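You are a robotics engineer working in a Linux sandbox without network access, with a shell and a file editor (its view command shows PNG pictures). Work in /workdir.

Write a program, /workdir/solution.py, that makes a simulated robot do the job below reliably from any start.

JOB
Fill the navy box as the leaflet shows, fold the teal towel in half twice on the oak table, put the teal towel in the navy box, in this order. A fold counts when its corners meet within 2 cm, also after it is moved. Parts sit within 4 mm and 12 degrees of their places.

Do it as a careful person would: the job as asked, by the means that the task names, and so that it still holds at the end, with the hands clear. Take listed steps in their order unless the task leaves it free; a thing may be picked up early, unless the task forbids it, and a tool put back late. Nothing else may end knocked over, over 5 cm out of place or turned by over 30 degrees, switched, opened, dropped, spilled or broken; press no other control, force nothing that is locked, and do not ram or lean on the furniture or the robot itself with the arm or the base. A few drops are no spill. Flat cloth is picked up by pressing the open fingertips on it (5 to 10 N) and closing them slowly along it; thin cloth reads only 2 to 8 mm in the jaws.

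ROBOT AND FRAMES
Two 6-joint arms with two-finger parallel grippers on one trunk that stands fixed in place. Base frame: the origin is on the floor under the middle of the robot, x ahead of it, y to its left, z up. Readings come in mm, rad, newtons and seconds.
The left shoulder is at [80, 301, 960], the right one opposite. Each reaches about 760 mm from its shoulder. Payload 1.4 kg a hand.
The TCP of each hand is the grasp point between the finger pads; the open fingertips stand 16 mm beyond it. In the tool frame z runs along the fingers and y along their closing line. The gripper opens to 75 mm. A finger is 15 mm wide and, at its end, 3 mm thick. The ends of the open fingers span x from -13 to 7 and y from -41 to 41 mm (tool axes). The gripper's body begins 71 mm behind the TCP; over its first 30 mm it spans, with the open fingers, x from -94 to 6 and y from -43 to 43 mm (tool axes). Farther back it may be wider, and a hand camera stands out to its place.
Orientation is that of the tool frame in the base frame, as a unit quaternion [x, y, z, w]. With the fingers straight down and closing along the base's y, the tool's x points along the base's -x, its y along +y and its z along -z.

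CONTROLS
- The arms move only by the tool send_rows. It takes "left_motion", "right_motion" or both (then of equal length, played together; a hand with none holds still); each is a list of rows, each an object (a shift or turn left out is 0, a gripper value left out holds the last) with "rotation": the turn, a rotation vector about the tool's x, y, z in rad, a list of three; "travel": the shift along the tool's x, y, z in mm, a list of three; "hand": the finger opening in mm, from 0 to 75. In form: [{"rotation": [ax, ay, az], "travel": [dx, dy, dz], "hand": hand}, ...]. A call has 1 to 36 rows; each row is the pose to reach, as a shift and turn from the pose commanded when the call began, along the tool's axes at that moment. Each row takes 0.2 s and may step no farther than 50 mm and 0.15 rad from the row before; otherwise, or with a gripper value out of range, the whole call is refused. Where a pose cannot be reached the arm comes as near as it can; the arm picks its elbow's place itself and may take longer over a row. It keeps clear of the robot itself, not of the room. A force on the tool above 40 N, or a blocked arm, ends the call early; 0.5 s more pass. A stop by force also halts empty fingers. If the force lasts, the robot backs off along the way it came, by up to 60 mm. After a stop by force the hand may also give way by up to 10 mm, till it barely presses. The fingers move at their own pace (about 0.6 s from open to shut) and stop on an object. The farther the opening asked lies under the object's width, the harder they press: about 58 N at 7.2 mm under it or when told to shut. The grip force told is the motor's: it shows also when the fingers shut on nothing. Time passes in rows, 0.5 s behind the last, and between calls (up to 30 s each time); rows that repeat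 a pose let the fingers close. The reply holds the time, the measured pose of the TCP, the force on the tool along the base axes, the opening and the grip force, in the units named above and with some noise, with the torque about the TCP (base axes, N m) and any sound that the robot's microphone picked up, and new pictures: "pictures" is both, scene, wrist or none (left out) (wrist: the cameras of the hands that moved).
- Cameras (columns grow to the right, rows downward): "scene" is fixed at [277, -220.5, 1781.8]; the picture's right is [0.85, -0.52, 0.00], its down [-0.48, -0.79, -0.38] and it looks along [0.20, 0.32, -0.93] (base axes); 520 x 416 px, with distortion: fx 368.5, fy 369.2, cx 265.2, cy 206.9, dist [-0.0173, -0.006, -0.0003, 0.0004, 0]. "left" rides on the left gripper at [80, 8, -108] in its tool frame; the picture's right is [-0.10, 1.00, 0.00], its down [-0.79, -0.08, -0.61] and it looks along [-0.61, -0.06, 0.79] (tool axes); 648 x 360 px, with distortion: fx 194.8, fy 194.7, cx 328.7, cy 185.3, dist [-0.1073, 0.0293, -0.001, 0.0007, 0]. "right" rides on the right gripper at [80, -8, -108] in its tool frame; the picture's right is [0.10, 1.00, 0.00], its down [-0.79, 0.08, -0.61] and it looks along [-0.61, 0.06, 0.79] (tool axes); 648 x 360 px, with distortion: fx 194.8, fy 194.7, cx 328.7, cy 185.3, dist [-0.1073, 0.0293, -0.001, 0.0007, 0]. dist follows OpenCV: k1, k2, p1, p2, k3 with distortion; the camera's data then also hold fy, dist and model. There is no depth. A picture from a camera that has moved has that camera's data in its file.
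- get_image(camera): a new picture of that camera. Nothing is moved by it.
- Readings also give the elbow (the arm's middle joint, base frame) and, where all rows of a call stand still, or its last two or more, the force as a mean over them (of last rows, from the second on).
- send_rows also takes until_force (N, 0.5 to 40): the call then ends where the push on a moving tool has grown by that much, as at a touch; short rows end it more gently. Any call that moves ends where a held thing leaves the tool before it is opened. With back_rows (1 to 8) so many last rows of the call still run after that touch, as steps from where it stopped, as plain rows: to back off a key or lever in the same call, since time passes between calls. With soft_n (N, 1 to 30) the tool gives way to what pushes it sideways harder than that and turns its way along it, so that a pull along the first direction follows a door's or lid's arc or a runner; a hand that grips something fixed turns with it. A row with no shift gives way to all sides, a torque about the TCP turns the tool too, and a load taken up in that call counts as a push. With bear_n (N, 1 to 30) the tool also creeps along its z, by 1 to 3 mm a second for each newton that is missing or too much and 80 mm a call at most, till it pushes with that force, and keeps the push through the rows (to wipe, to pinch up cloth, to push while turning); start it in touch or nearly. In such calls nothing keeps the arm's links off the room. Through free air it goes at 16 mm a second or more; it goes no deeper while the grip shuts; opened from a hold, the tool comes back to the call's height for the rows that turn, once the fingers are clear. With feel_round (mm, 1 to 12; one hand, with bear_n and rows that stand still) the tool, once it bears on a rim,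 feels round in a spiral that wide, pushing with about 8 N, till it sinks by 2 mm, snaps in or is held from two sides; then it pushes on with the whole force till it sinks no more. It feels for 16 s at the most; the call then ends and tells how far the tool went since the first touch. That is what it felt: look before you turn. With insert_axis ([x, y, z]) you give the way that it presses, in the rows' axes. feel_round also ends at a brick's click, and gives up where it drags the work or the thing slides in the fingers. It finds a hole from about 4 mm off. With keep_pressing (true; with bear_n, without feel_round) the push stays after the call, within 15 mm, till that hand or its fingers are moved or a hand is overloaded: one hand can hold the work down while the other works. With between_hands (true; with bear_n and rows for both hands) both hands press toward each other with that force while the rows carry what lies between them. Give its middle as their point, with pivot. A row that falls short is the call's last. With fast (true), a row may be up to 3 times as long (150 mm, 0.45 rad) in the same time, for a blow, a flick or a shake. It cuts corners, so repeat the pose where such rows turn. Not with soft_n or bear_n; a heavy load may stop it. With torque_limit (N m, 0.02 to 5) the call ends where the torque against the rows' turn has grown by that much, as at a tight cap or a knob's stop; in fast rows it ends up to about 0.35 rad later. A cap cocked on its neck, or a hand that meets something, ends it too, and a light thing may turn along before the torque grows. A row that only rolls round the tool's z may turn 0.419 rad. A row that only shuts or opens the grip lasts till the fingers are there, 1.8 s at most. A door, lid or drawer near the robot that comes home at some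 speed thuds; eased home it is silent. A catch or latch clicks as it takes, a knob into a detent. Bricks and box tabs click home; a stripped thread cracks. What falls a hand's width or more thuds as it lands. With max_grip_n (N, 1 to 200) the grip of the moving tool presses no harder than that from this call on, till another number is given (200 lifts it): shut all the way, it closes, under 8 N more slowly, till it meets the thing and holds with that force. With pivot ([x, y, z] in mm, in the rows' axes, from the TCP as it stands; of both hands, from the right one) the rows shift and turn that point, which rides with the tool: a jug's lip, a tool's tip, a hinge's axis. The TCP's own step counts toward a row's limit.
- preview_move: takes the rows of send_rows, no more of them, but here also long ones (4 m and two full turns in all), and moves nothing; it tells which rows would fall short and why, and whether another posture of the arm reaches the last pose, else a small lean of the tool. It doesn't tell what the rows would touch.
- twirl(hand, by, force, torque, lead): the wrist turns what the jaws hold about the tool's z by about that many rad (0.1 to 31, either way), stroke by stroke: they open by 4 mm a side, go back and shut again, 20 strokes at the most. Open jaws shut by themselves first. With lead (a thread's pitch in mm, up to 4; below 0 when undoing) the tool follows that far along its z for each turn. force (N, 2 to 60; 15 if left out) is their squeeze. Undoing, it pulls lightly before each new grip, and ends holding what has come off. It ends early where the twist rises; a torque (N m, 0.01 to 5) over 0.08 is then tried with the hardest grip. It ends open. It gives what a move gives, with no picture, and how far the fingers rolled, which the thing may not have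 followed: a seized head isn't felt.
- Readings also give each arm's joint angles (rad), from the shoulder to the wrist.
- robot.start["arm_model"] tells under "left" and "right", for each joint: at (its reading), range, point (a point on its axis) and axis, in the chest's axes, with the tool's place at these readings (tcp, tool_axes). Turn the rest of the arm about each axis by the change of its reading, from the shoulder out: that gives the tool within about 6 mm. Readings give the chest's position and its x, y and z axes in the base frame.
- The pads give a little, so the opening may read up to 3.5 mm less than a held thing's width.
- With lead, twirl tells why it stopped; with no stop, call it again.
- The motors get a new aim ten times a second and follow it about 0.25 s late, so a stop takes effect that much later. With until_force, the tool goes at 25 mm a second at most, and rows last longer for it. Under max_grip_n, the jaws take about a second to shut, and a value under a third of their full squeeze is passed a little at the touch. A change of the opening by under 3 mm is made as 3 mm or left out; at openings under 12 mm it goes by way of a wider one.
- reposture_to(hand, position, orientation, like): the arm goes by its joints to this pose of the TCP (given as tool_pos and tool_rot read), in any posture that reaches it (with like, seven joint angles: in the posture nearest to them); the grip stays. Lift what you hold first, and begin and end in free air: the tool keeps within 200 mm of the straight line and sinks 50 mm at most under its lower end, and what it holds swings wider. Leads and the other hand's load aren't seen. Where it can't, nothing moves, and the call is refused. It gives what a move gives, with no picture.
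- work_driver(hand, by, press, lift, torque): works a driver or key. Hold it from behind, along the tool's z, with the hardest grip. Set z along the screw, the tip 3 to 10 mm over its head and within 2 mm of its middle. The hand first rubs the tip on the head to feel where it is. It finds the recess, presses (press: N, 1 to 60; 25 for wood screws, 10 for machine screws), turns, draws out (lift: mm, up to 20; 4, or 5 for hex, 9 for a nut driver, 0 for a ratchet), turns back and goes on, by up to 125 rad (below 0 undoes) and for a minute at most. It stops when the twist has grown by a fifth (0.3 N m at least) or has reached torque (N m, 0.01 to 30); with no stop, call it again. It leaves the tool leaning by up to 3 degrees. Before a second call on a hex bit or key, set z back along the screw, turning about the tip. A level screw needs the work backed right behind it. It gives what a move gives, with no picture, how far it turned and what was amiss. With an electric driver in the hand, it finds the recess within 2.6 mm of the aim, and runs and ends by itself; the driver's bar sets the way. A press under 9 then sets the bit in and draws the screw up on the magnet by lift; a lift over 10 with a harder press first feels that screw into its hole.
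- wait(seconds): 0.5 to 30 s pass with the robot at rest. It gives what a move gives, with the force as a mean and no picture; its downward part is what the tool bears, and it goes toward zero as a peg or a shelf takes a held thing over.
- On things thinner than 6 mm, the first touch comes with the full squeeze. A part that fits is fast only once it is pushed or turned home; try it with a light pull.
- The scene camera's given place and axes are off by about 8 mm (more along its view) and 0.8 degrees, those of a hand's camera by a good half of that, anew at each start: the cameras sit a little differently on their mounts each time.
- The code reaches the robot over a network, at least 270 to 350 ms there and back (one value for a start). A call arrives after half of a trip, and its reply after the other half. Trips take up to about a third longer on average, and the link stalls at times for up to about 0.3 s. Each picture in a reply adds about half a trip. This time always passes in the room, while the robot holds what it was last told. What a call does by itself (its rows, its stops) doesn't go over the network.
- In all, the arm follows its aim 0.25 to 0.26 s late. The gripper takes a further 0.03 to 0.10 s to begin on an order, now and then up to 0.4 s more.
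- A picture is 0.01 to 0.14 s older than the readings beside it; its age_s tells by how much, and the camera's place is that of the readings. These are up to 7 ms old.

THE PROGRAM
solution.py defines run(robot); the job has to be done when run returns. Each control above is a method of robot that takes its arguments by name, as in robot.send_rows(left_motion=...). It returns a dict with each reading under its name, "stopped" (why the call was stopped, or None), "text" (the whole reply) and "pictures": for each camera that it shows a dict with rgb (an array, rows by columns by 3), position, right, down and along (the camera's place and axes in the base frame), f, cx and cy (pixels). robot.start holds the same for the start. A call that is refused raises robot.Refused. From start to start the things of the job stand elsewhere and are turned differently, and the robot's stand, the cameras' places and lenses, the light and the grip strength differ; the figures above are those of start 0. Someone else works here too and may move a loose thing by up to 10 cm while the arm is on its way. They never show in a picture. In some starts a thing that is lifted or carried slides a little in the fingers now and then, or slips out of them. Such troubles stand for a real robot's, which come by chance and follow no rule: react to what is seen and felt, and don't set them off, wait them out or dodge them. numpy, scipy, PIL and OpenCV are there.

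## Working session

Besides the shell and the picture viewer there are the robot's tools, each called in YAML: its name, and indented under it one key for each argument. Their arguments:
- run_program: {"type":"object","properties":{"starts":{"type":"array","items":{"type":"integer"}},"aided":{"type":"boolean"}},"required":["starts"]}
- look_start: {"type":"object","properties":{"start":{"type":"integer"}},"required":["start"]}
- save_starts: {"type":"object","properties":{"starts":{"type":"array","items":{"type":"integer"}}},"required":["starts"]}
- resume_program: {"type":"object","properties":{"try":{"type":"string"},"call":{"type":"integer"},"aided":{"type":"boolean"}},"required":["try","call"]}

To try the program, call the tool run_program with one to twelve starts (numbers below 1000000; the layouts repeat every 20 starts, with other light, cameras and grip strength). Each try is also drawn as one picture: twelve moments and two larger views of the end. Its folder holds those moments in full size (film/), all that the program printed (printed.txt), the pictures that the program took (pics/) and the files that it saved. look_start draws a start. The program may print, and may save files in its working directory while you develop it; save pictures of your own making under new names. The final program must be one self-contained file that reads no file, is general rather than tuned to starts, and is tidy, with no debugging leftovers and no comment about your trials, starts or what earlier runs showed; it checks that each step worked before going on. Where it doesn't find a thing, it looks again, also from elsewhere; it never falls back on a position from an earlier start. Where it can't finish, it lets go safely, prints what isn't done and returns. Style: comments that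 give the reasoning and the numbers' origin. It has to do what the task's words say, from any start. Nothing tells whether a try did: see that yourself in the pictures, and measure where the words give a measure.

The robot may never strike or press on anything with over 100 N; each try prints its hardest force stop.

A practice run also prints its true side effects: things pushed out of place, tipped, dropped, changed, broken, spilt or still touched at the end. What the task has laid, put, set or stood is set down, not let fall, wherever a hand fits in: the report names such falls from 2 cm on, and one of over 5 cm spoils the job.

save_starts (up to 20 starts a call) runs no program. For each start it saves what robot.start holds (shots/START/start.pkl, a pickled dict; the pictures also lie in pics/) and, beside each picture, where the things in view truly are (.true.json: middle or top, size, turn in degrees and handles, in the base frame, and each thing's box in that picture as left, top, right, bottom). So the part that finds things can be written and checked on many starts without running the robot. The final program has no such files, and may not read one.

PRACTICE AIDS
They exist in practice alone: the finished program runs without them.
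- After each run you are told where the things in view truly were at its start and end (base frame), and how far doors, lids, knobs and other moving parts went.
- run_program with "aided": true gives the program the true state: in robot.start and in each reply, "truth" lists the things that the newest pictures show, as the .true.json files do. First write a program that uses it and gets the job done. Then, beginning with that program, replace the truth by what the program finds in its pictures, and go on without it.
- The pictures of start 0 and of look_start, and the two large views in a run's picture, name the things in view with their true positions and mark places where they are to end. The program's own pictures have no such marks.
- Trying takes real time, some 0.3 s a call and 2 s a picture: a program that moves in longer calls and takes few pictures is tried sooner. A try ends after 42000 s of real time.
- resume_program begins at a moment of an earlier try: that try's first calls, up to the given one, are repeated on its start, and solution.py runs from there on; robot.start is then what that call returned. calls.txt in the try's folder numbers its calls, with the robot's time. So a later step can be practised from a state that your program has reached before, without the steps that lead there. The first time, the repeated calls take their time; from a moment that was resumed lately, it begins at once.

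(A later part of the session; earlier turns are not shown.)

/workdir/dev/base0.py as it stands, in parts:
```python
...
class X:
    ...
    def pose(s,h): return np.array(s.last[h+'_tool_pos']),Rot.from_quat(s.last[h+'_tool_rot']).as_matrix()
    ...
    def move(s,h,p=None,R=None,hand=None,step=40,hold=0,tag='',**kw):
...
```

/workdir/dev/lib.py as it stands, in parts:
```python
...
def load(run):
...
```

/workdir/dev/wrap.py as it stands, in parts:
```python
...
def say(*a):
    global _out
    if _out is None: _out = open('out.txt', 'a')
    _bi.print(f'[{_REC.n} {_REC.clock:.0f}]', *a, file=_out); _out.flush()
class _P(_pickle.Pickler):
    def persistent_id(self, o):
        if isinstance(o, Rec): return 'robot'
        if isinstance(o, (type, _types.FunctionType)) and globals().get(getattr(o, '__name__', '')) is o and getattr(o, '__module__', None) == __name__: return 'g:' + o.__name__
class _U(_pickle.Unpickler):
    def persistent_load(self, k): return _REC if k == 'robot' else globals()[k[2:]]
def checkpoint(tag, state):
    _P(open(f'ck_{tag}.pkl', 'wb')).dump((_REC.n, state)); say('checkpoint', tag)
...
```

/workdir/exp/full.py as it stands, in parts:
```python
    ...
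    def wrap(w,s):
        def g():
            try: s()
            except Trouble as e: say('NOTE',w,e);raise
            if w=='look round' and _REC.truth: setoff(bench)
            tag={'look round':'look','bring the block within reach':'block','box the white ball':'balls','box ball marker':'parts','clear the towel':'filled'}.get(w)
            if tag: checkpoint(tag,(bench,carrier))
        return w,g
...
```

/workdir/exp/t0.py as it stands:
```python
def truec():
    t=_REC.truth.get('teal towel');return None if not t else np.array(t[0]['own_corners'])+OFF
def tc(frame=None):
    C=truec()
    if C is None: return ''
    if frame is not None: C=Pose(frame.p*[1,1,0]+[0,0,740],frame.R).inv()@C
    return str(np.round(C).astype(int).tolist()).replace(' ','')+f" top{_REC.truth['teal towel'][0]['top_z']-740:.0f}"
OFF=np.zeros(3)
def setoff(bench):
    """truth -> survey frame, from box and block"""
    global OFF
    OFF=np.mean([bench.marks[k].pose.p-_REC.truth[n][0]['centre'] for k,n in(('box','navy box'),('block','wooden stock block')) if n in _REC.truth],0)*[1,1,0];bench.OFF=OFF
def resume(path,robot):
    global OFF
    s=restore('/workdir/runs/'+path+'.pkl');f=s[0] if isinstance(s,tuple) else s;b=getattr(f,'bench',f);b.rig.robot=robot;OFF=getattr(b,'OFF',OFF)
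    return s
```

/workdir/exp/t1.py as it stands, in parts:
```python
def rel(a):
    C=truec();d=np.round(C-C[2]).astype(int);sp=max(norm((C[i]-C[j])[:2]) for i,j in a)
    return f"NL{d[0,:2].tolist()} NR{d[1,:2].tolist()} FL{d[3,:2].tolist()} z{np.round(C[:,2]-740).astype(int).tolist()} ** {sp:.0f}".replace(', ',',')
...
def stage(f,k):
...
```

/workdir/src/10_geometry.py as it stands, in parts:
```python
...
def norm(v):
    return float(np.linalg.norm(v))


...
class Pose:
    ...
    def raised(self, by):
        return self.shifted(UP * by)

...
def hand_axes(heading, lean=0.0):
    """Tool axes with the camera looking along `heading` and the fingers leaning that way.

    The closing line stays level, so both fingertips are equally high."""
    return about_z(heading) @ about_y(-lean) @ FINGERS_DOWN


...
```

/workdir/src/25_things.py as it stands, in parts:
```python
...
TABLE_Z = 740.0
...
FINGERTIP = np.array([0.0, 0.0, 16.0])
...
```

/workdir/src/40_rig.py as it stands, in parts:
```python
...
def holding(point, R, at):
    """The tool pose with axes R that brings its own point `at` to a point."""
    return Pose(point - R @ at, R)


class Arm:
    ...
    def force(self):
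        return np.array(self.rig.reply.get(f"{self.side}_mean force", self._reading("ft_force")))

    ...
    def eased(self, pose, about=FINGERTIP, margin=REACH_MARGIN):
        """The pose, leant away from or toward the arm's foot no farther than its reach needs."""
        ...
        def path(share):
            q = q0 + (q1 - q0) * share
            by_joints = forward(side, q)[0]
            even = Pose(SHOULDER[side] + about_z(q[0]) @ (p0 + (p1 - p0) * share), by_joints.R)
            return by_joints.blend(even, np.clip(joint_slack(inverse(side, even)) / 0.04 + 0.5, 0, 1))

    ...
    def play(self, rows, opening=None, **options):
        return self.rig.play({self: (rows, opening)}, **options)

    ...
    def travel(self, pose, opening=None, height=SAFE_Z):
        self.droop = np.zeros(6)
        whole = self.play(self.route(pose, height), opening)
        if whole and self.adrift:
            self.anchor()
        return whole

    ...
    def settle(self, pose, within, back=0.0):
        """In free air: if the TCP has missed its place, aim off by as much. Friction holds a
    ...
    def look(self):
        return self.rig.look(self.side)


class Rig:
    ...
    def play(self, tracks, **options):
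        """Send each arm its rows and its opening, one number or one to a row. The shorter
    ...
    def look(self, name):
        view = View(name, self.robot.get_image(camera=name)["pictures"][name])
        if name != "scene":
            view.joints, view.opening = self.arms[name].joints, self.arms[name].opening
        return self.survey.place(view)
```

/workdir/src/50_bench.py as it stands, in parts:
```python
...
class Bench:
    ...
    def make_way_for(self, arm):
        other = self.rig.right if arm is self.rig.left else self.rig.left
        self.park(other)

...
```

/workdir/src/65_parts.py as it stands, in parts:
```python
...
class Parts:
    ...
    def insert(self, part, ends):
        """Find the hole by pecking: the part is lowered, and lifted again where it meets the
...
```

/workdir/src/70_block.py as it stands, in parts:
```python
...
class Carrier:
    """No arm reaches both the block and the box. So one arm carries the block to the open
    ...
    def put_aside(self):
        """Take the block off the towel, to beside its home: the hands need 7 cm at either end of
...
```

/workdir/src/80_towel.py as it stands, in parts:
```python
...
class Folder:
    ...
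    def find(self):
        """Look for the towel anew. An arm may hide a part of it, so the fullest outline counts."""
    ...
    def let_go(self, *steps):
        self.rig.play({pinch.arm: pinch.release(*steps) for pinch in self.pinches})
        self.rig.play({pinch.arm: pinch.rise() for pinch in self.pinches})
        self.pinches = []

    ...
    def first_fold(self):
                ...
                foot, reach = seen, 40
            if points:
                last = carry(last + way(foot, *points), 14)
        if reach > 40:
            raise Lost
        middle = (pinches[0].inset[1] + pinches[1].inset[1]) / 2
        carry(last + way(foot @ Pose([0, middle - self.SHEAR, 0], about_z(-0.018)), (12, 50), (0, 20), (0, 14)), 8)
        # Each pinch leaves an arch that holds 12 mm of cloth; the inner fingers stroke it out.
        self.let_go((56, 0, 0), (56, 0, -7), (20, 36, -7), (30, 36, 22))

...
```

View /workdir/runs/043_start1/film.png

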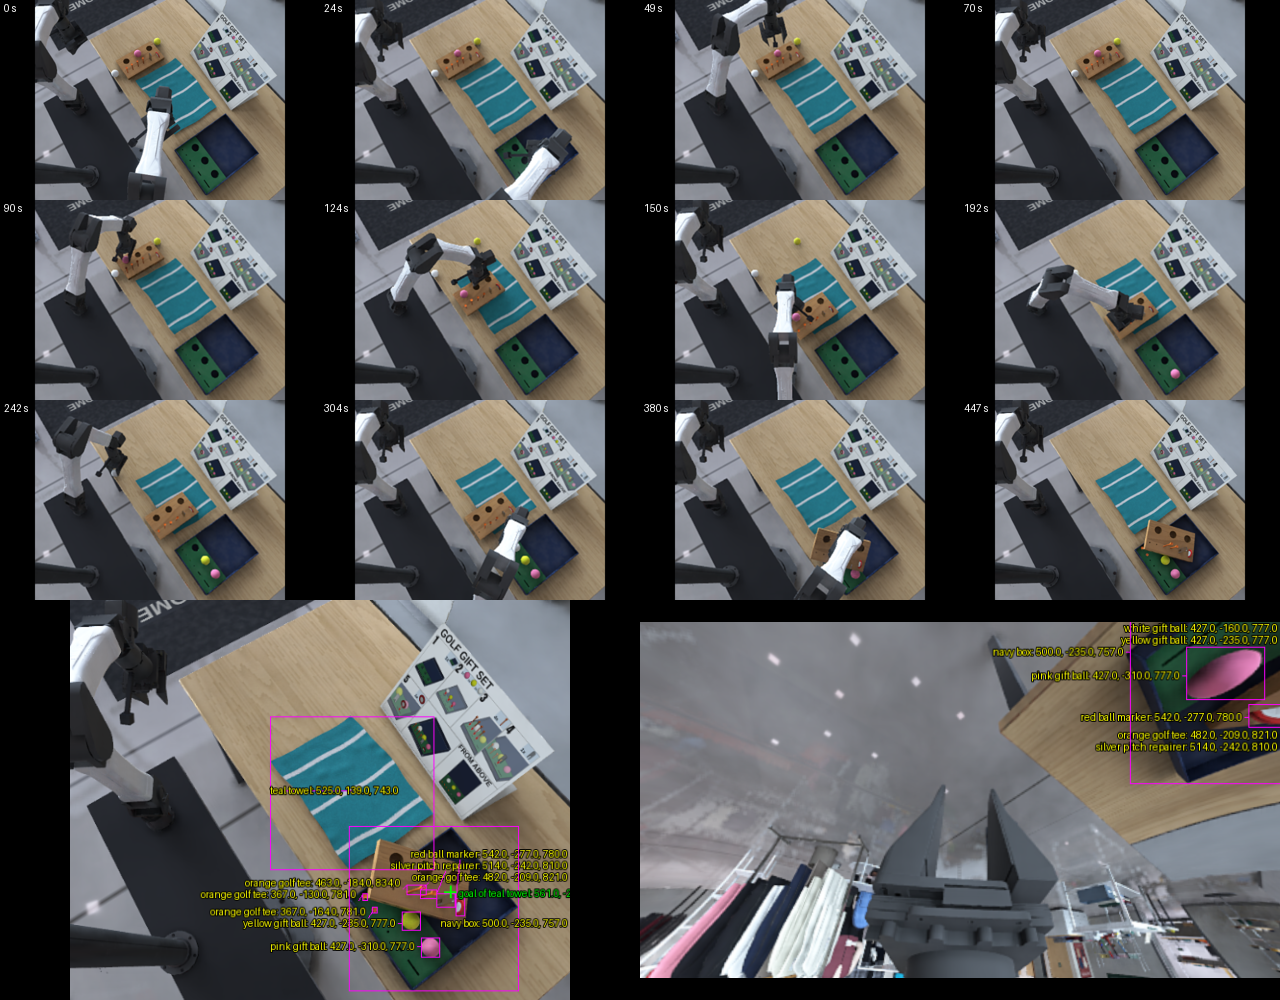

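```bash
cd /workdir && cat src/65_parts.py; grep -n "^\[1[5-7][0-9] " runs/043_start1/out.txt | cut -c1-200
```

```text
# ---------------------------------------------------------------- tees, repairer and marker

FLOOR = 6.0  # the height of the holes' floors, alike in the block and in the insert
PART_OPENING = 26.0
TEE_LENGTH = 70.0


class Part:
    """A part with its hole in the block and in the box. A flat one is held by its faces.
    Its key point is its top; that of the marker, a disc, is its middle."""

    def __init__(self, name, stock, slot, length, flat, disc=False):
        self.name, self.stock, self.slot, self.length, self.flat, self.disc = name, stock, slot, length, flat, disc
        self.width = 4.0 if flat else 12.0
        # The pads take the upper 17 mm of a part; that leaves them 5 mm over the insert.
        self.in_hand = np.array([-1.5, 0.0, 21.0 if disc else -1.0])

    def key(self, hole):
        return np.array([hole[0], hole[1], FLOOR + (self.length / 2 if self.disc else self.length)])

    def axes(self, arm, block, box):
        """The cost and the tool axes (block frame, box frame) for taking and placing it; None
        if there are none. To stay upright, all but the disc need one and the same lean."""
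        def ways(thing, hole):
            point = thing @ self.key(hole)
            headings = np.radians([90, -90]) if self.flat else arm.bearing(point) - thing.yaw + np.radians([0, 30, -30])
            for lean in np.radians([0, -6, 6, -12, 12, -18, 18, 24, 30, 36]):
                for heading in headings:
                    pose = holding(point, thing.R @ hand_axes(heading, lean), self.in_hand)
                    if min(arm.slack(pose), arm.slack(pose.raised(35))) > REACH_MARGIN:
                        yield heading, lean

        # A flat part turned about is as good, but left as it stood if that costs little.
        options = [((abs(take[1]) + abs(place[1])) / 2 + 0.2 * (self.flat and take[0] != place[0]), take, place)
                   for take, place in itertools.product(ways(block, self.stock), ways(box, self.slot))
                   if self.disc or take[1] == place[1]]
        if not options:
            return math.inf, None, None
        cost, take, place = min(options, key=lambda option: option[0])
        return cost, hand_axes(*take), hand_axes(*place)


PARTS = [Part(f"tee {k + 1}", stock, hole, TEE_LENGTH, False)
         for k, (stock, hole) in enumerate(zip(STOCK_TEES, TEE_HOLES))]
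PARTS += [Part("pitch repairer", STOCK_REPAIRER, REPAIRER_SLOT, 72.0, True),
          Part("ball marker", STOCK_MARKER, MARKER_SLOT, 40.0, True, disc=True)]


def tee_head(view, near, reach):
    """The middle of a tee's top face, within reach of a point at its height, or None. Seen from
    above, the head is a disc 12 mm wide that is much redder than what lies round it."""
    spots = near - UP * 2 + grid(reach, 0.5)
    disc, ring = np.vstack([circle(2, 5), circle(4.5, 12)]), circle(8, 16)
    inner, outer = (view.colours(view.project(spots[:, None] + offsets @ facing(view, near)))
                    for offsets in (disc, ring))
    inner, outer = (np.log((rgb[..., 0] + 4) / (rgb[..., 1] + 4)) for rgb in (inner, outer))
    score = np.minimum(inner, 0.8).mean(1) - np.clip(outer, 0.25, 0.8).mean(1)
    best = (score > score.max() - 0.015) & (np.linalg.norm(spots - spots[score.argmax()], axis=1) < 5)
    return spots[best].mean(0) + UP * 2 if score.max() > 0.18 else None


def tee_tip(view, top, tip):
    """Follow a held tee's shaft over the insert to its end. Gives that pixel, or None."""
    start, end = view.project([top, tip])
    along = unit(end - start) * view.scale(tip)
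    side = np.array([-along[1], along[0]])
    # A strip of the picture round the supposed tip, in steps of 0.2 mm, with the shaft lengthwise.
    ahead, aside = np.arange(-26, 32, 0.2), np.arange(-14, 14.1, 0.2)
    strip = view.colours(end + ahead[:, None, None] * along + aside[:, None] * side)
    ground = is_green(strip)
    if ground.mean() < 0.3:
        return None
    red, green, _ = channels(strip)
    # The first measure is zero on the insert, lit or shaded, and in a hole; the second is zero
    # on the tee (its green is 0.6 of its red), so that a lit side does not shift the outline.
    orange = red - np.median(red[ground] / green[ground]) * green
    cover = 1 - (green - 0.6 * red) / np.median((green - 0.6 * red)[ground])
    # The end has 10 mm of shaft behind it and none ahead of it or beside it.
    behind, front = (ndimage.uniform_filter(orange, (size, 20), origin=(origin, 0), mode="nearest")
                     for size, origin in ((51, 25), (21, -10)))
    beside = np.maximum(np.roll(behind, 28, 1), np.roll(behind, -28, 1))
    score = (behind - front - beside)[60:-25, 28:-28]
    row, column = np.add(np.unravel_index(score.argmax(), score.shape), (60, 28))
    profile = orange[row - 30:row + 20, column - 5:column + 6].mean(1)
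    if score.max() < 12 or profile[-1] > profile[:12].mean() / 2:
        return None
    across = np.median(cover[row - 50:row - 10, column - 28:column + 29], 0)
    middle = aside[column - 28:column + 29][across > across.max() / 2].mean()
    last = row - 30 + np.flatnonzero(profile > profile[:12].mean() / 2)[-1]
    return end + ahead[last] * along + middle * side


def tip_in_hand(view, top, tip):
    """A tee swivels on its head between the pads. Gives its tip anew, in the tool's frame."""
    pixel = tee_tip(view, *(view.tool @ [top, tip]))
    if pixel is None:
        return tip
    ray, head = view.rays(pixel), view.tool @ top - view.pose.p
    beyond = math.sqrt(max(norm(tip - top) ** 2 - norm(np.cross(ray, head)) ** 2, 0))
    return view.tool.inv() @ (view.pose.p + ray * (ray @ head + beyond))


class Parts:
    """Moves the small parts from the block to their holes in the insert."""

    # Where a flat part is tried if it does not go in: across its slot, then also along it.
    NUDGES = [(0, 0), (0, 0), (0.9, 0), (-0.9, 0), (0, 1.5), (0, -1.5), (1.8, 0), (-1.8, 0),
              (0.9, 2), (-0.9, -2), (0.9, -2), (-0.9, 2), (0, 3.5), (0, -3.5), (2.7, 0), (-2.7, 0)]

    def __init__(self, bench):
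        self.bench = bench
        self.arm = bench.filler

    def held(self, part):
        return max(part.width - 4, 1.0) < self.arm.opening < part.width + 2

    def take(self, part):
        """Draw a part from the block. Gives its two ends in the tool's frame, or None."""
        bench, arm = self.bench, self.arm

        def above(block):
            R = part.axes(arm, block, bench.box)[1]
            if R is None:
                raise Trouble(f"the {part.name} stands out of reach")
            return block @ holding(part.key(part.stock), R, part.in_hand).raised(32)

        view, here = bench.visit(arm, "block", above, PART_OPENING, SAFE_Z + 10)
        if here is None:
            return None
        R, key = above(here).R, part.key(part.stock)
        # A tee leans in its hole, so that its head may be 5 mm off, or far more after a slip.
        # It is sighted until it shows midway between the fingers, which then hide none of it.
        for _ in range(0 if part.flat else 3):
            head = tee_head(view, bench.block @ key, 8)
            head = tee_head(view, bench.block @ key, 22) if head is None else head
            if head is None:
                return None
            key = bench.block.inv() @ head
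            if abs((view.tool.inv() @ head)[1]) < 4:
                break
            arm.move(holding(here @ key, R, part.in_hand).raised(32), 8)
            view, seen = bench.watch(arm, "block")
            here = seen or here
        grasp = holding(here @ key, R, part.in_hand)
        if arm.approach(grasp, 8):
            ends = arm.pose.inv() @ (here @ [key, [part.stock[0], part.stock[1], FLOOR]])
            ends[:, 1] = 0  # the pads bring it into their middle plane
            arm.grip(0, max_grip_n=200)
            if (self.held(part) and arm.move(grasp.raised(18), 5) and arm.move(grasp.raised(35), 12)
                    and self.held(part)):
                return ends
        arm.grip(PART_OPENING)
        arm.move(grasp.raised(35), 12)
        return None

    def insert(self, part, ends):
        """Find the hole by pecking: the part is lowered, and lifted again where it meets the
        insert, so that it is never dragged. Tells whether it went home."""
        bench, arm = self.bench, self.arm
        top, tip = ends

        def above(box):
            R = part.axes(arm, bench.block, box)[2]
            if R is None:
                raise Trouble("the box stands out of reach")
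            return holding(box @ part.slot, box.R @ R, lowest(R)).raised(16)

        def lowest(R):
            return top - R.T @ UP * part.length / 2 if part.disc else tip

        view, here = bench.visit(arm, "box", above, 0, TABLE_Z + 100 + part.length)
        if here is None:
            return False
        R = above(here).R
        tip = lowest(R) if part.flat else tip_in_hand(view, top, tip)
        offset = np.zeros(3)  # where the hand lands, less where it is sent
        for across, along in self.NUDGES:
            if not self.held(part):
                return False
            askew = np.cross(R @ unit(tip - top), -UP)
            if not part.flat and norm(askew) > 0.025:
                R = arm.eased(holding(bench.box @ part.slot, turn(askew) @ R, tip), tip).R
            nudge = np.array([across, along, 0]) * (1 if part.flat else 0.6)
            entry = holding(bench.box @ (part.slot + nudge) - offset, R, tip)
            if self.peck(entry, tip):
                return True
            view, here = bench.watch(arm, "box")
            if here is None:
                return False
            # The part now stands on the insert, so the picture tells exactly where its end is.
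            landed = (view.tool @ tip - entry @ tip) * [1, 1, 0]
            offset = landed if norm(landed - offset) < 5 else offset
            pixel = None if part.flat else tee_tip(view, *(view.tool @ [top, tip]))
            end = view.tool @ tip if pixel is None else view.on_level(pixel, TABLE_Z + INSERT_TOP)
            tip = view.tool.inv() @ np.r_[end[:2], TABLE_Z + INSERT_TOP]
        return False

    def peck(self, entry, tip):
        """Lower a part's tip through the entry, as long as it goes freely. Tells whether it is home.

        Friction and play leave the hand a millimetre or two off, according to the way each joint
        last moved. So every joint backs off first, and comes in the way that it will go down:
        then each peck lands off by the same amount, which can be allowed for."""
        arm = self.arm
        high, low, deep = (arm.row(entry.raised(height)) for height in (14, 4, -5))
        back = low - np.where(deep >= high, 1, -1) * np.maximum(np.abs(low - high), 0.014)
        lift = arm.row(arm.pose.raised(max(0, (entry.raised(10) @ tip - arm.pose @ tip)[2])))
        rows = arm.line(arm.wanted, lift, 8) + [back, back] + arm.line(back, low, 6) + [low]
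        arm.play(rows + arm.line(low, deep, 3))
        # It goes on in stages, as the wrist would buckle under a part that stands on the rim.
        for depth, further in ((5, 11), (11, INSERT_TOP - FLOOR)):
            if (entry @ tip - arm.pose @ tip)[2] < depth - 2.5 or arm.force[2] > 4.5:
                return False
            arm.move(entry.raised(-further), 4)
        return (entry @ tip - arm.pose @ tip)[2] > 14

    def box(self, part):
        arm = self.arm
        for _ in range(3):
            ends = self.take(part)
            if ends is None:
                continue
            if not self.insert(part, ends):
                break
            arm.grip(PART_OPENING)
            arm.move(arm.pose.raised(35), 14)
            return
        raise Trouble(f"the {part.name} is not in its place")
60:[151 307]    lastmiss None tip [-8.6, -1.5, 69.0] True at [-1.3, 0.1, -19.4] F [0.2 0.3 2. ]
61:[151 307] Parts.insert (tee 1,[[-2.4, 0.0, -1.0], [-8.7, 0.0, 69.0]]) -> True w10.4
62:[155 313]    head [4.1, 3.7, -0.0]
63:[156 315] Arm.approach (P[360.4  14.  821.5]y-133.7,8) -> True [-0.5, -1.3, -0.3] [0.  0.7 0.2] droop[0.0, 0.0, 0.0]
64:[159 320] Parts.take (tee 2) -> [[-2.8, 0.0, -1.3], [2.5, 0.0, 68.7]] w10.4
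65:[164 331]    lastmiss None tip [1.6, -0.6, 68.7] True at [-0.1, 1.0, -20.6] F [ 0.4 -0.4  0. ]
66:[164 331] Parts.insert (tee 2,[[-2.8, 0.0, -1.3], [2.5, 0.0, 68.7]]) -> True w10.4
67:[168 336]    head [-3.4, -4.6, -0.0]
68:[170 341] Arm.approach (P[389.    6.5 821.7]y-136.9,8) -> True [1.7, 0.8, 3.1] [0.1 0.7 0.7] droop[2.1, 0.0, 3.1]
69:[173 346] Parts.take (tee 3) -> [[0.4, 0.0, 2.1], [-4.9, 0.0, 72.2]] w10.4
70:[176 354]    lastmiss None tip [-4.9, 0.0, 72.2] False at [-18.5, -16.1, 30.3] F [-3.1 -3.4 18.3]
71:[178 360]    lastmiss None tip [-9.1, 0.3, 101.1] False at [-28.0, -17.0, 8.8] F [-0.9 -1.6  6.3]
```

```bash
cd /workdir && cat dev/lib.py dev/pics.py | head -90; cat > dev/calls.py <<'E'
"""python3 dev/calls.py RUN side a b: readings per call"""
import sys;exec(open('/workdir/dev/lib.py').read())
run,side,a,b=sys.argv[1],sys.argv[2],int(sys.argv[3]),int(sys.argv[4])
import pickle
f=open(f'/workdir/runs/{run}/log.pkl','rb')
while True:
    try: n,name,kw,r=pickle.load(f)
    except Exception: break
    if a<=n<=b:
        if f'{side}_tool_pos' in r: print(n,name,len(kw.get(side+'_motion',[])),r[f'{side}_tool_pos'],'F',r[f'{side}_ft_force'],'T',r[f'{side}_ft_torque'],'w',r[f'{side}_gripper_width'],r[f'{side}_finger_force'],(r['stopped'] or '')[:50])
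        else: print(n,name,kw)
E
python3 dev/calls.py 043_start1 right 155 176
```

```text
import glob,pickle,sys,json
for _f in sorted(glob.glob('/workdir/src/*.py')): exec(compile(open(_f).read(),_f,'exec'))
from show import mont,lab,scat
np.set_printoptions(precision=2,suppress=True,linewidth=170)
def load(run):
    import os
    f=open(glob.glob(f'/workdir/runs/{run}*/log.pkl' if '_' not in run else f'/workdir/runs/{run}/log.pkl')[0],'rb');L=[]
    while True:
        try: n,name,kw,r=pickle.load(f)
        except EOFError: return L
        for v in r['pictures'].values(): v['rgb']=cv2.imdecode(v['rgb'],1)
        if name=='get_image': r={**L[-1][3],**r}
        L.append((n,name,kw,r))
def mk(r,h):
    v=View(h,r['pictures'][h])
    if h!='scene':
        v.joints=joints_of(h,r[h+'_joint angles']);v.read=forward(h,v.joints)[0];v.opening=r[h+'_gripper_width']
    return v
def old(run):
    return pickle.load(open(f'/workdir/runs/{run}/log.pkl','rb'))
def top(v,pose,z,xr,yr,sc=3):
    xs=np.arange(xr[0],xr[1],1/sc);ys=np.arange(yr[1],yr[0],-1/sc)
    P=np.stack(np.broadcast_arrays(xs[None,:],ys[:,None],z),-1)
    return np.clip(v.colours(v.project(pose@P)),0,255).astype(np.uint8)[...,::-1].copy()
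def shot(s):
    st=pickle.load(open(f'/workdir/shots/{s}/start.pkl','rb'));T={}
    for c in('left','right','scene'):
        for t in json.load(open(f'/workdir/shots/{s}/pics/000_{c}.true.json'))['things']:
            if 'centre' in t: T[t['name']]=t
    return st,T
class _U(pickle.Unpickler):
    def persistent_load(self,k): return None if k=='robot' else globals()[k[2:]]
def ck(run,tag): return _U(open(glob.glob(f'/workdir/runs/{run}*/ck_{tag}.pkl' if '_' not in run else f'/workdir/runs/{run}/ck_{tag}.pkl')[0],'rb')).load()[1]
def vw(L,n,survey,h=None):
    r=[x for x in L if x[0]>=n and x[1]=='get_image'][0][3];h=h or list(r['pictures'])[0]
    return survey.place(mk(r,h))
def draw(v,pts,crop,sc=6,cols=((0,255,255),(255,0,255),(255,255,0),(0,0,255))):
    im=cv2.resize(np.clip(v.rgb,0,255).astype(np.uint8)[crop[1]:crop[3],crop[0]:crop[2],::-1],None,fx=sc,fy=sc,interpolation=cv2.INTER_CUBIC)
    for P,c in zip(pts,cols):
        for p in np.atleast_2d(P): cv2.circle(im,tuple(int(x) for x in (p-crop[:2]+0.5)*sc),1,c,-1)
    return im
def aims(L,h):
    """per send_rows call of this arm: n, list of aim joints per row, reading joints"""
    aim=forward(h,joints_of(h,L[0][3][h+'_joint angles']))[0];out=[]
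    for n,name,kw,r in L[1:]:
        q=joints_of(h,r[h+'_joint angles'])
        if name=='send_rows' and h+'_motion' in kw:
            ps=[aim@Pose(x['travel'],turn(x['rotation'])) for x in kw[h+'_motion']]
            out.append((n,[inverse(h,aim)]+[inverse(h,p) for p in ps],q,r));aim=ps[-1]
        if name=='reposture_to' and kw['hand']==h: aim=Pose(kw['position'],Rotation.from_quat(kw['orientation']).as_matrix())
        elif name=='send_rows' and r['stopped']: aim=forward(h,q)[0]
    return out
"""python3 dev/pics.py run cols scale cams n n-m ... [crop=x0,y0,x1,y1] [scrop=...]"""
from lib import *
L=load(sys.argv[1]);cams=sys.argv[4];crop={};ns=[]
for x in sys.argv[5:]:
    if '=' in x: crop[x.split('=')[0]]=[int(v) for v in x.split('=')[1].split(',')]
    else: ns+=list(range(int(x.split('-')[0]),int(x.split('-')[-1])+1))
ims=[];sc=float(sys.argv[3])
for n,name,kw,r in L:
    if n in ns:
        for h,p in r['pictures'].items():
            if h[0] not in cams: continue
            im=p['rgb'][...,::-1];c=crop.get('scrop' if h=='scene' else 'crop')
            if c: im=im[c[1]:c[3],c[0]:c[2]]
            ims.append(lab(cv2.resize(im,None,fx=sc,fy=sc,interpolation=cv2.INTER_CUBIC if sc>1 else cv2.INTER_AREA),f'{n}{h[0]}'))
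mont(ims,int(sys.argv[2]))
155 get_image {'camera': 'right'}
156 send_rows 6 [356.1, 15.4, 819.1] F [0.0, 0.7, 0.2] T [0.0, -0.01, -0.03] w 26.4 0.0 
157 send_rows 1 [355.4, 15.4, 817.6] F [0.3, 0.7, 0.5] T [0.04, 0.02, 0.02] w 10.1 58.6 
158 send_rows 5 [357.4, 16.3, 836.7] F [-2.7, -2.3, -0.4] T [0.0, -0.01, -0.02] w 10.4 59.8 
159 send_rows 3 [355.9, 17.1, 853.8] F [0.0, -0.2, -1.2] T [0.01, -0.02, 0.02] w 10.4 59.6 
160 send_rows 13 [369.8, -159.7, 848.3] F [0.9, 0.6, 0.3] T [-0.02, 0.03, 0.0] w 10.4 59.2 
161 get_image {'camera': 'right'}
162 send_rows 12 [365.4, -161.1, 828.3] F [1.3, -0.4, -0.2] T [0.01, 0.04, -0.01] w 10.4 58.8 
163 send_rows 3 [365.8, -161.0, 821.9] F [1.0, 0.0, 0.2] T [0.04, 0.02, 0.02] w 10.4 58.5 
164 send_rows 4 [365.6, -160.8, 812.6] F [0.4, -0.4, 0.0] T [0.01, 0.04, 0.02] w 10.4 59.3 
165 send_rows 1 [365.4, -160.3, 812.5] F [0.8, 0.4, -0.6] T [-0.01, -0.01, 0.0] w 26.4 0.1 
166 send_rows 4 [365.2, -159.7, 847.3] F [-0.4, -0.2, -0.2] T [-0.02, -0.01, 0.0] w 26.4 0.0 
167 send_rows 8 [387.7, 13.2, 851.1] F [1.8, 2.2, 0.0] T [-0.01, 0.03, -0.04] w 26.4 0.1 
168 get_image {'camera': 'right'}
169 send_rows 6 [383.4, 8.3, 815.9] F [-1.4, -1.4, 0.3] T [0.0, 0.01, -0.01] w 26.4 0.0 
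170 send_rows 5 [387.3, 9.2, 822.8] F [0.1, 0.7, 0.7] T [0.02, -0.01, -0.02] w 26.4 0.0 
171 send_rows 1 [386.8, 9.6, 822.3] F [0.4, -0.2, -0.2] T [-0.02, 0.01, 0.0] w 10.4 59.2 
172 send_rows 5 [384.2, 6.6, 830.3] F [-3.6, -3.1, -4.8] T [-0.15, 0.12, -0.01] w 10.4 58.6 
173 send_rows 3 [381.2, 4.6, 842.5] F [-0.5, -0.2, -5.6] T [-0.2, 0.16, -0.03] w 10.4 59.0 
174 send_rows 14 [363.8, -189.7, 884.0] F [-0.3, -1.2, 20.8] T [0.54, -0.02, 0.0] w 10.7 58.7 
175 get_image {'camera': 'right'}
176 send_rows 17 [353.3, -205.3, 865.7] F [-3.1, -3.4, 18.3] T [0.68, -0.24, 0.17] w 11.0 59.0 
```

```bash
cd /workdir
grep -n "^\[\(29[0-9]\|3[0-9][0-9]\) " runs/043_start2/out.txt | grep -v checkpoint | cut -c1-170; grep -n "^\[\(2[6-9][0-9]\|3[0-9][0-9]\) " runs/043_start9/out.txt | grep -v checkpoint| cut -c1-170; grep get_image runs/043_start2/calls.txt | tail -22 | tr '\n' ';'; grep -m1 "would me" runs/043_start4/out.txt
```

```text
109:[293 560]  foot [ 30. -20.] [[4.0, 192.0], [-5.0, -189.0]]
110:[296 563]  foot [ 32. -21.] [[4.0, 192.0], [-9.0, -189.0]]
111:[299 566]  foot [ 32. -21.] [[4.0, 192.0], [-9.0, -189.0]]
112:[304 580] NOTE towel [150. 381.] L[-4. -6.] R[ 7. -3.] gap59
114:[310 599]  take l 2 err [3. 2.] inset [ 59. -45.] tip [ 65. -45.] op 4.6 F 8.0 0.20/0.0
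115:[317 616] NOTE towel [149. 198.] NL[6,1] NR[8,2] FL[-3,30] z[18,9,3,26] ** 30
117:[318 616] Bench.search ({box:f}) -> {box:P[ 400. -290.  740.]y0.0} 
118:[325 632]   ! stopped in row 9 (right hand): the force on the tool passed its limit at 40 N (the readings are from after the stop); the commanded pose is now the meas
119:[326 635]  take r 4 err [ 2. -4.] inset [58. 65.] tip [76. 75.] op 11.0 F 7.0 0.20/0.0
120:[335 658] NOTE towel [158. 206.] NL[1,1] NR[4,1] FL[-13,26] z[21,15,9,30] ** 30
122:[336 658] Bench.search ({box:f}) -> {box:P[ 400. -290.  740.]y0.0} 
123:[338 664] Arm.anchor () -> None 
124:[344 675]  take r 4 err [2. 2.] inset [59. 65.] tip [73. 59.] op 11.6 F 8.0 0.20/0.0
125:[353 696] NOTE towel [158. 202.] NL[4,6] NR[6,4] FL[-7,35] z[21,15,9,30] ** 36 bay[-13.   9.]
127:[355 701] Arm.anchor () -> None 
128:[359 707] Arm.approach (P[461.5 489.5 765.8]y178.1,5,2.50) -> True [0.3, -0.1, 0.5] [ 1.7  0.3 -0.4] droop[0.8, 0.2, 1.4]
129:[363 712] Carrier.in_hand (P[  0.6 -60.2  25.9]y179.6) -> P[  0.6 -59.9  25.5]y179.5 T[462.0, 435.0, 774.0]t1z[761.0, 787.0] droop[ 1.  0. 15.] z792
130:[365 713] Carrier.in_hand (P[  0.6 -59.9  25.5]y179.5) -> P[  0.6 -59.9  25.9]y179.5 T[461.0, 435.0, 773.0]t1z[761.0, 785.0] droop[ 1.  0. 15.] z790
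131:[367 715] Carrier.in_hand (P[  0.6 -59.9  25.9]y179.5) -> P[  0.6 -59.9  25.8]y179.5 T[460.0, 412.0, 773.0]t0z[761.0, 785.0] droop[ 1.  0. 15.] z790
132:[369 718] Carrier.in_hand (P[  0.6 -59.9  25.8]y179.5) -> P[  0.6 -59.9  25.9]y179.5 T[459.0, 386.0, 773.0]t1z[761.0, 785.0] droop[ 1.  0. 15.] z790
133:[372 721] Carrier.in_hand (P[  0.6 -59.9  25.9]y179.5) -> P[  0.6 -59.9  25.7]y179.5 T[460.0, 357.0, 774.0]t0z[762.0, 786.0] droop[ 3. -2. 13.] z790
134:[377 729] Carrier.carry (P[457.6 352.5 740. ]y-1.8) -> None T[457.0, 356.0, 751.0]t0z[740.0, 762.0] droop[0. 0. 0.] z810
135:[378 733] real 1333
103:[263 492]  take l 1 err [ 2. -1.] inset [ 12. -35.] tip [ 11. -33.] op 4.2 F 5.0 -0.20/0.0
104:[269 505]  take r 1 err [ 1. -2.] inset [10. 34.] tip [13. 34.] op 4.2 F 5.0 0.05/0.0
105:[275 517]  foot [ 28. -12.] [[1.0, 190.0], [-0.0, -190.0]]
106:[278 520]  foot [ 28. -12.] [[2.0, 189.0], [1.0, -191.0]]
107:[281 523]  foot [ 29. -12.] [[2.0, 190.0], [-1.0, -191.0]]
108:[286 537] NOTE towel [141. 379.] L[ -9. -21.] R[0. 0.] gap89
110:[292 555]  take l 2 err [ 2. -1.] inset [ 59. -47.] tip [ 71. -40.] op 6.1 F 8.0 0.20/0.0
111:[299 572] NOTE towel [148. 202.] NL[-9,20] NR[0,0] FL[-2,40] z[19,9,3,22] ** 40
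113:[300 572] Bench.search ({box:f}) -> {box:P[ 450. -235.  740.]y0.0} 
114:[308 592]  take r 4 err [ 5. -2.] inset [58. 64.] tip [74. 75.] op 11.0 F 6.0 0.20/0.0
115:[317 614] NOTE towel [159. 225.] NL[-16,35] NR[2,-5] FL[-15,60] z[25,13,9,28] ** 67 bay[-12.  -4.]
117:[321 622] Arm.approach (P[434.  539.4 765.6]y-178.0,5,2.50) -> True [-0.5, -1.1, 0.2] [-0.7  0.2 -0.7] droop[0.0, 0.0, 0.0]
118:[325 626] Carrier.in_hand (P[  0.4 -59.4  25.7]y179.8) -> P[  0.3 -59.9  26. ]y179.8 T[433.0, 480.0, 775.0]t1z[763.0, 788.0] droop[-1. -1. 14.] z792
119:[327 628] Carrier.in_hand (P[  0.3 -59.9  26. ]y179.8) -> P[  0.3 -59.8  25.9]y179.7 T[430.0, 480.0, 774.0]t1z[762.0, 786.0] droop[-1. -1. 14.] z790
120:[330 631] Carrier.in_hand (P[  0.3 -59.8  25.9]y179.7) -> P[  0.3 -59.8  25.9]y179.8 T[431.0, 459.0, 775.0]t0z[763.0, 786.0] droop[ 3. -3. 13.] z791
121:[332 633] Carrier.in_hand (P[  0.3 -59.8  25.9]y179.8) -> P[  0.4 -59.8  25.9]y179.8 T[432.0, 435.0, 774.0]t0z[762.0, 786.0] droop[ 3. -3. 13.] z790
122:[334 635] Carrier.in_hand (P[  0.4 -59.8  25.9]y179.8) -> P[  0.3 -59.7  26.3]y179.8 T[433.0, 411.0, 773.0]t0z[762.0, 785.0] droop[ 3. -3. 13.] z790
123:[339 643] Carrier.carry (P[434.8 411.4 740. ]y2.0) -> None T[435.0, 411.0, 751.0]t0z[740.0, 762.0] droop[0. 0. 0.] z810
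124:[340 647] real 1026
299 566.7 s get_image;304 580.5 s get_image;306 584.7 s get_image;312 604.5 s get_image;317 616.9 s get_image;318 617.5 s get_image;320 623.0 s get_image;328 639.5 s get_image;330 644.4 s get_image;335 658.1 s get_image;336 658.7 s get_image;339 664.0 s get_image;346 679.6 s get_image;348 682.7 s get_image;353 696.4 s get_image;356 701.7 s get_image;363 712.0 s get_image;365 713.7 s get_image;367 715.7 s get_image;369 717.8 s get_image;372 721.4 s get_image;377 729.0 s get_image;[84 171]   ! None ["left hand out of reach, approached as far as the arm can: row 14 (row 14: the arm would meet the robot's body; short by 5.0 mm and 0.0 rad)"]
```

```bash
cd /workdir && grep get_image runs/043_start9/calls.txt | sed -n '/^28[0-9]/,/^31[0-9]/p' | tr '\n' ';'; python3 dev/pics.py 043_start9 3 1.0 lr 281-310 crop=120,0,540,300
```

```text
280 523.1 s get_image;281 523.5 s get_image;286 537.4 s get_image;288 541.4 s get_image;294 560.4 s get_image;299 572.1 s get_image;300 572.6 s get_image;302 578.3 s get_image;310 595.9 s get_image;
```

View /workdir/view/a.png

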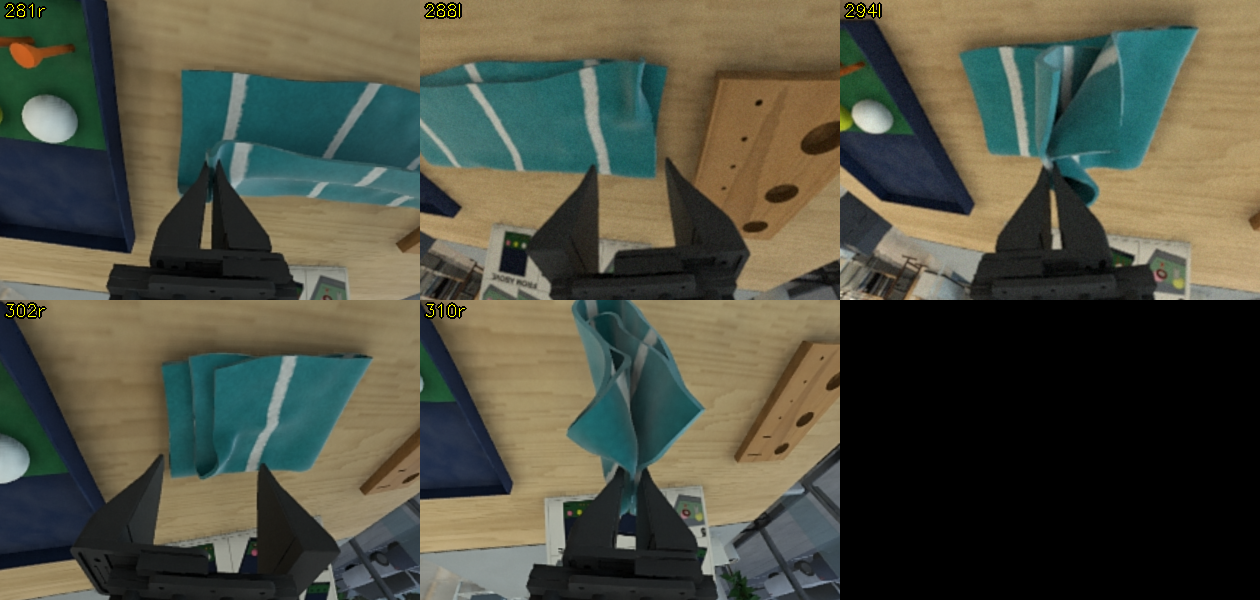

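```bash
cd /workdir && cat exp/t1.py; cat dev/build.py; grep -n "view" src/30_survey.py | head -50; sed -n 1,60p src/20_view.py; df -h /workdir | tail -1; du -sh runs; nproc
```

```text
def rel(a):
    C=truec();d=np.round(C-C[2]).astype(int);sp=max(norm((C[i]-C[j])[:2]) for i,j in a)
    return f"NL{d[0,:2].tolist()} NR{d[1,:2].tolist()} FL{d[3,:2].tolist()} z{np.round(C[:,2]-740).astype(int).tolist()} ** {sp:.0f}".replace(', ',',')
F1=[(0,3),(1,2)];F2=list(itertools.combinations(range(4),2))
_take=Pinch.take
def take(self,corner):
    C=truec();e=min(C-corner.p,key=lambda v:norm(v[:2]))
    try: _take(self,corner)
    finally: say(' take',self.arm.side[0],self.layers,'err',e[:2].round(),'inset',self.inset[:2].round(),'tip',(corner.inv()@self.tip)[:2].round(),'op',self.arm.opening,'F',self.arm.force[2].round(),f'{self.lean:.2f}/{self.heading}')
Pinch.take=take
_foot=Folder.foot
def foot(self,guess,reach):
    r=_foot(self,guess,reach);C=truec();fr=r or guess
    say(' foot',None if r is None else (self.bed().inv()@r.p)[:2].round(),np.round(fr.inv()@C[[3,2]])[:,:2].tolist());return r
Folder.foot=foot
def stage(f,k):
    try: (f.first_fold,f.second_fold,f.lay_in_box)[k]()
    except Lost: say('LOST');f.put_down();f.find();raise
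    f.find();C=truec()
    ex=''
    if k==0:
        d=np.round(C[0]-C[3]),np.round(C[1]-C[2]);ex=f'L{d[0][:2]} R{d[1][:2]} gap{(f.bench.box.inv()@C[1:3])[:,1].min()-125:.0f}'
    else: ex=rel(F2)
    if k==2: ex+=f' bay{(f.bench.box.inv()@f.frame.p-BAY_MIDDLE)[:2].round()}'
    say('STAGE',k,f.size.round(),ex);checkpoint(f'f{k+1}',f)
def run(robot):
    bench=Bench(robot);bench.look_round();setoff(bench);checkpoint('look',bench)
    f=Folder(bench);f.find();say('open',f.size.round())
    for k in range(3): stage(f,k)
"""python3 dev/build.py [final | exp files...]"""
import glob,sys
s=''.join(open(f).read() for f in sorted(glob.glob('/workdir/src/*.py')))
if sys.argv[1:]!=['final']:
    for f in sys.argv[1:]: s+='\n\n'+open(f).read()
    s+=open('/workdir/dev/wrap.py').read()
compile(s,'solution.py','exec')
open('/workdir/solution.py','w').write(s);print(len(s.split('\n')),'lines')
15:    def spot(self, view, reach=0.0, loose=1.0, balls=()):
19:        outline, contrast = self.edges(self.pose.inv() @ view.pose.p)
21:        start, reaches = view.pose, (3, 2, 1.5)
23:            start = best_shift(view, outline, contrast, reach, 8 * (loose - 1)).inv() @ view.pose
25:        fit = fit_edges(view, lambda twist: outline.drawn(view, start.nudged(twist)),
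27:        shown = view.inside(outline.drawn(view, start)[0]) & ~view.behind_hand(outline.points)
43:def best_shift(view, outline, contrast, reach, rise):
52:            inner, outer = (view.colours(view.project(turned.points + turned.outward * gap + shifts))
109:    def camera_on_tool(self, view):
112:        R = turn(self.errors[view.name][14:])
113:        mount = self.mount.setdefault(view.name, forward(view.name, view.joints)[0].inv() @ view.told)
116:    def place(self, view):
118:        if view.name == "scene":
119:            view.pose = view.told.nudged(self.errors["scene"])
121:            view.tool = self.tool(view.name, view.joints)
122:            view.pose = view.tool @ self.camera_on_tool(view)
123:        return view
125:    def _slopes(self, view):
127:        if view.name == "scene":
129:        side, eye = view.name, view.pose.p
131:        _, points, axes = forward(side, view.joints + self._joint_errors(side, view.joints))
132:        axes = np.vstack([axes @ foot.R.T, np.eye(3)[:2], view.tool.R.T])
133:        points = np.vstack([foot @ points, [foot @ SHOULDER[side]] * 2, [view.tool @ FINGERTIP] * 3])
135:        return np.vstack([turns[:6], turns[1:4] * self._sag(view.joints)[:, None], turns[6:8],
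148:            for view, mark, seen, information in self.sightings:
149:                self.place(view)
151:                own = self._slopes(view)
153:                slopes[:, at[view.name]:at[view.name] + own.shape[1]] = own
157:                gap = view.pose.twist_to(eye)
167:    def learn(self, view, mark, seen, sharp):
171:        self.sightings.append((view, mark, seen, sharp - sharp @ np.linalg.solve(loose, sharp)))
173:        self.place(view)
174:        view.pose = view.pose.nudged(np.linalg.solve(loose, sharp @ view.pose.twist_to(mark.pose @ seen)))
175:        if view.name != "scene":
176:            view.tool = view.pose @ self.camera_on_tool(view).inv()
180:        return sum(view.name == name for view, *_ in self.sightings)
182:    def sight_fingers(self, view):
185:        told = self.mount[view.name]
186:        fingers = [finger_outline(view.opening, sign) for sign in (1, -1)]
189:            pixels, normals = finger.drawn(view, told)
191:            step, fitting = finger_edge(view.colours(moved - normals * 1.2), view.colours(moved + normals * 1.2))
193:        shift = least_squares(lambda by: (view.project(both.points, told.shifted(by))
195:        fit = fit_edges(view, lambda twist: both.drawn(view, told.nudged(twist)),


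# ---------------------------------------------------------------- pictures

class View:
    """One picture with its lens; `pose` is the best estimate of where it was taken from."""

    def __init__(self, name, picture):
        self.name = name
        self.rgb = cv2.GaussianBlur(picture["rgb"].astype(np.float32), (0, 0), 0.6)
        axes = np.array([picture["right"], picture["down"], picture["along"]], float).T
        self.told = Pose(picture["position"], Rotation.from_matrix(axes).as_matrix())
        self.pose = self.told
        self.focal = np.array([picture["f"], picture.get("fy", picture["f"])], float)
        self.centre = np.array([picture["cx"], picture["cy"]], float)
        self.lens = np.array(picture.get("dist", np.zeros(5)), float)
        self.size = np.array(self.rgb.shape[1::-1])
        # For a hand's camera: the tool's estimated pose, the arm's joints and the opening.
        self.tool = self.joints = self.opening = None

    def _distort(self, n):
        k1, k2, p1, p2, k3 = self.lens
        x, y = n[..., 0], n[..., 1]
        r = x * x + y * y
        gain = 1 + r * (k1 + r * (k2 + r * k3))
        return np.stack([x * gain + 2 * p1 * x * y + p2 * (r + 2 * x * x),
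                         y * gain + 2 * p2 * x * y + p1 * (r + 2 * y * y)], -1)

    def project(self, points, pose=None):
        """Pixels of points; those behind the camera or far off its axis land outside."""
        pose = pose or self.pose
        local = (np.asarray(points, float) - pose.p) @ pose.R
        flat = local[..., :2] / np.maximum(local[..., 2:], 1e-3)
        flat *= np.minimum(1, 2.5 / (np.linalg.norm(flat, axis=-1, keepdims=True) + 1e-9))
        return self._distort(flat) * self.focal + self.centre

    def rays(self, pixels):
        seen = (np.asarray(pixels, float) - self.centre) / self.focal
        flat = seen.copy()
        for _ in range(25):
            flat += 0.6 * (seen - self._distort(flat))
        rays = np.concatenate([flat, np.ones(flat.shape[:-1] + (1,))], -1) @ self.pose.R.T
        return rays / np.linalg.norm(rays, axis=-1, keepdims=True)

    def on_level(self, pixels, z):
        """Where the pixels' rays meet the level plane at height z."""
        rays = self.rays(pixels)
        return self.pose.p + rays * (z - self.pose.p[2]) / np.minimum(rays[..., 2:], -1e-3)

    def inside(self, pixels, border=2):
        return ((pixels >= border) & (pixels <= self.size - 1 - border)).all(-1)

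    def behind_hand(self, points):
        """Which points the camera's own gripper hides, judged where their rays pass its front."""
        if self.tool is None:
            return np.zeros(points.shape[:-1], bool)
        eye, local = self.tool.inv() @ self.pose.p, self.tool.inv() @ points
        share = (eye[0] - 6) / np.maximum(eye[0] - local[..., 0], 1e-3)
        _, y, z = np.moveaxis(eye + (local - eye) * share[..., None], -1, 0)
        beside = np.abs(y) - self.opening / 2
/dev/vda        252G  4.7G   77G   6% /
3.2G	runs
2
```

```bash
cd /workdir && cat dev/ed.py && python3 - <<'E'
import sys;sys.path.insert(0,'dev')
s=open('dev/wrap.py').read()
s=s.replace("""        if isinstance(o, Rec): return 'robot'
""","""        if isinstance(o, Rec): return 'robot'
        if isinstance(o, np.ndarray) and o.dtype == np.float32 and o.size > 500000: return 'none'
""").replace("return _REC if k == 'robot' else globals()[k[2:]]","return _REC if k == 'robot' else None if k == 'none' else globals()[k[2:]]")
open('dev/wrap.py','w').write(s)
s=open('dev/lib.py').read().replace("return None if k=='robot' else","return None if k in('robot','none') else");open('dev/lib.py','w').write(s)
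s=open('src/80_towel.py').read()
s=s.replace("self.let_go((56, 0, 0), (56, 0, -7), (20, 36, -7), (30, 36, 22))","self.let_go((60, 0, 0), (60, 0, -14), (66, -18, -14), (50, 0, -14), (50, 0, 10))")
open('src/80_towel.py','w').write(s)
s=open('exp/t1.py').read()
s=s[s.index('def stage'):]
s=s.replace("checkpoint('look',bench)","Carrier(bench).put_aside();checkpoint('look',bench)")
s=s.replace("for k in range(3): stage(f,k)","body(f)")
open('exp/t1.py','w').write(s)
E
cat > exp/p.py <<'E'
def stroke(f,arm,at,by,top,push=4):
    R=f.frame.R@hand_axes(0,0.1);P=lambda p,z:arm.eased(holding(np.r_[p[:2],TABLE_Z+z],R,FINGERTIP))
    arm.travel(P(at,top+25),8,TABLE_Z+70);arm.settle(P(at,top+25),1.5,9);arm.move(P(at,top-8),8)
    for _ in range(2):
        if arm.force[2]<push-1.2: arm.droop[5]-=(push-arm.force[2])/.7;arm.play([arm.wanted]*2)
    a=arm.pose@FINGERTIP;F=arm.force
    arm.move(P(at+by,top-8),4);b=arm.pose@FINGERTIP;G=arm.force
    arm.droop=np.zeros(6);arm.move(arm.pose.raised(70),10);arm.look()
    say(' stroke',by[:2].round(),'z',round(a[2]-740),F.round(),'went',(b-a).round(),G.round(),rel(F2))
def body(f):
    stage(f,0);stage(f,1)
    arm=f.rig.right;f.bench.make_way_for(arm)
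    for k in range(2):
        C=truec();by=(C[2]+[0,4,0]-C[3])*[1,1,0]
        if norm(by)>4: stroke(f,arm,C[3]+[28,30,0],by,24)
    f.find();checkpoint('f2b',f);stage(f,2)
E
echo 'cd /workdir && python3 dev/build.py exp/t0.py exp/t2.py exp/t1.py exp/p.py' > dev/t.sh; sh dev/t.sh; find runs -name "ck_*.pkl" -size +5M -delete; du -sh runs
```

```text
def sub(path,*pairs):
    s=open(path).read()
    for a,b in zip(pairs[::2],pairs[1::2]):
        assert s.count(a)==1,(path,s.count(a),a[:60]);s=s.replace(a,b)
    open(path,'w').write(s)
def between(path,a,b,new):
    s=open(path).read();i=s.index(a);j=s.index(b,i) if b else len(s)
    open(path,'w').write(s[:i]+new+s[j:])
2370 lines
803M	runs
```

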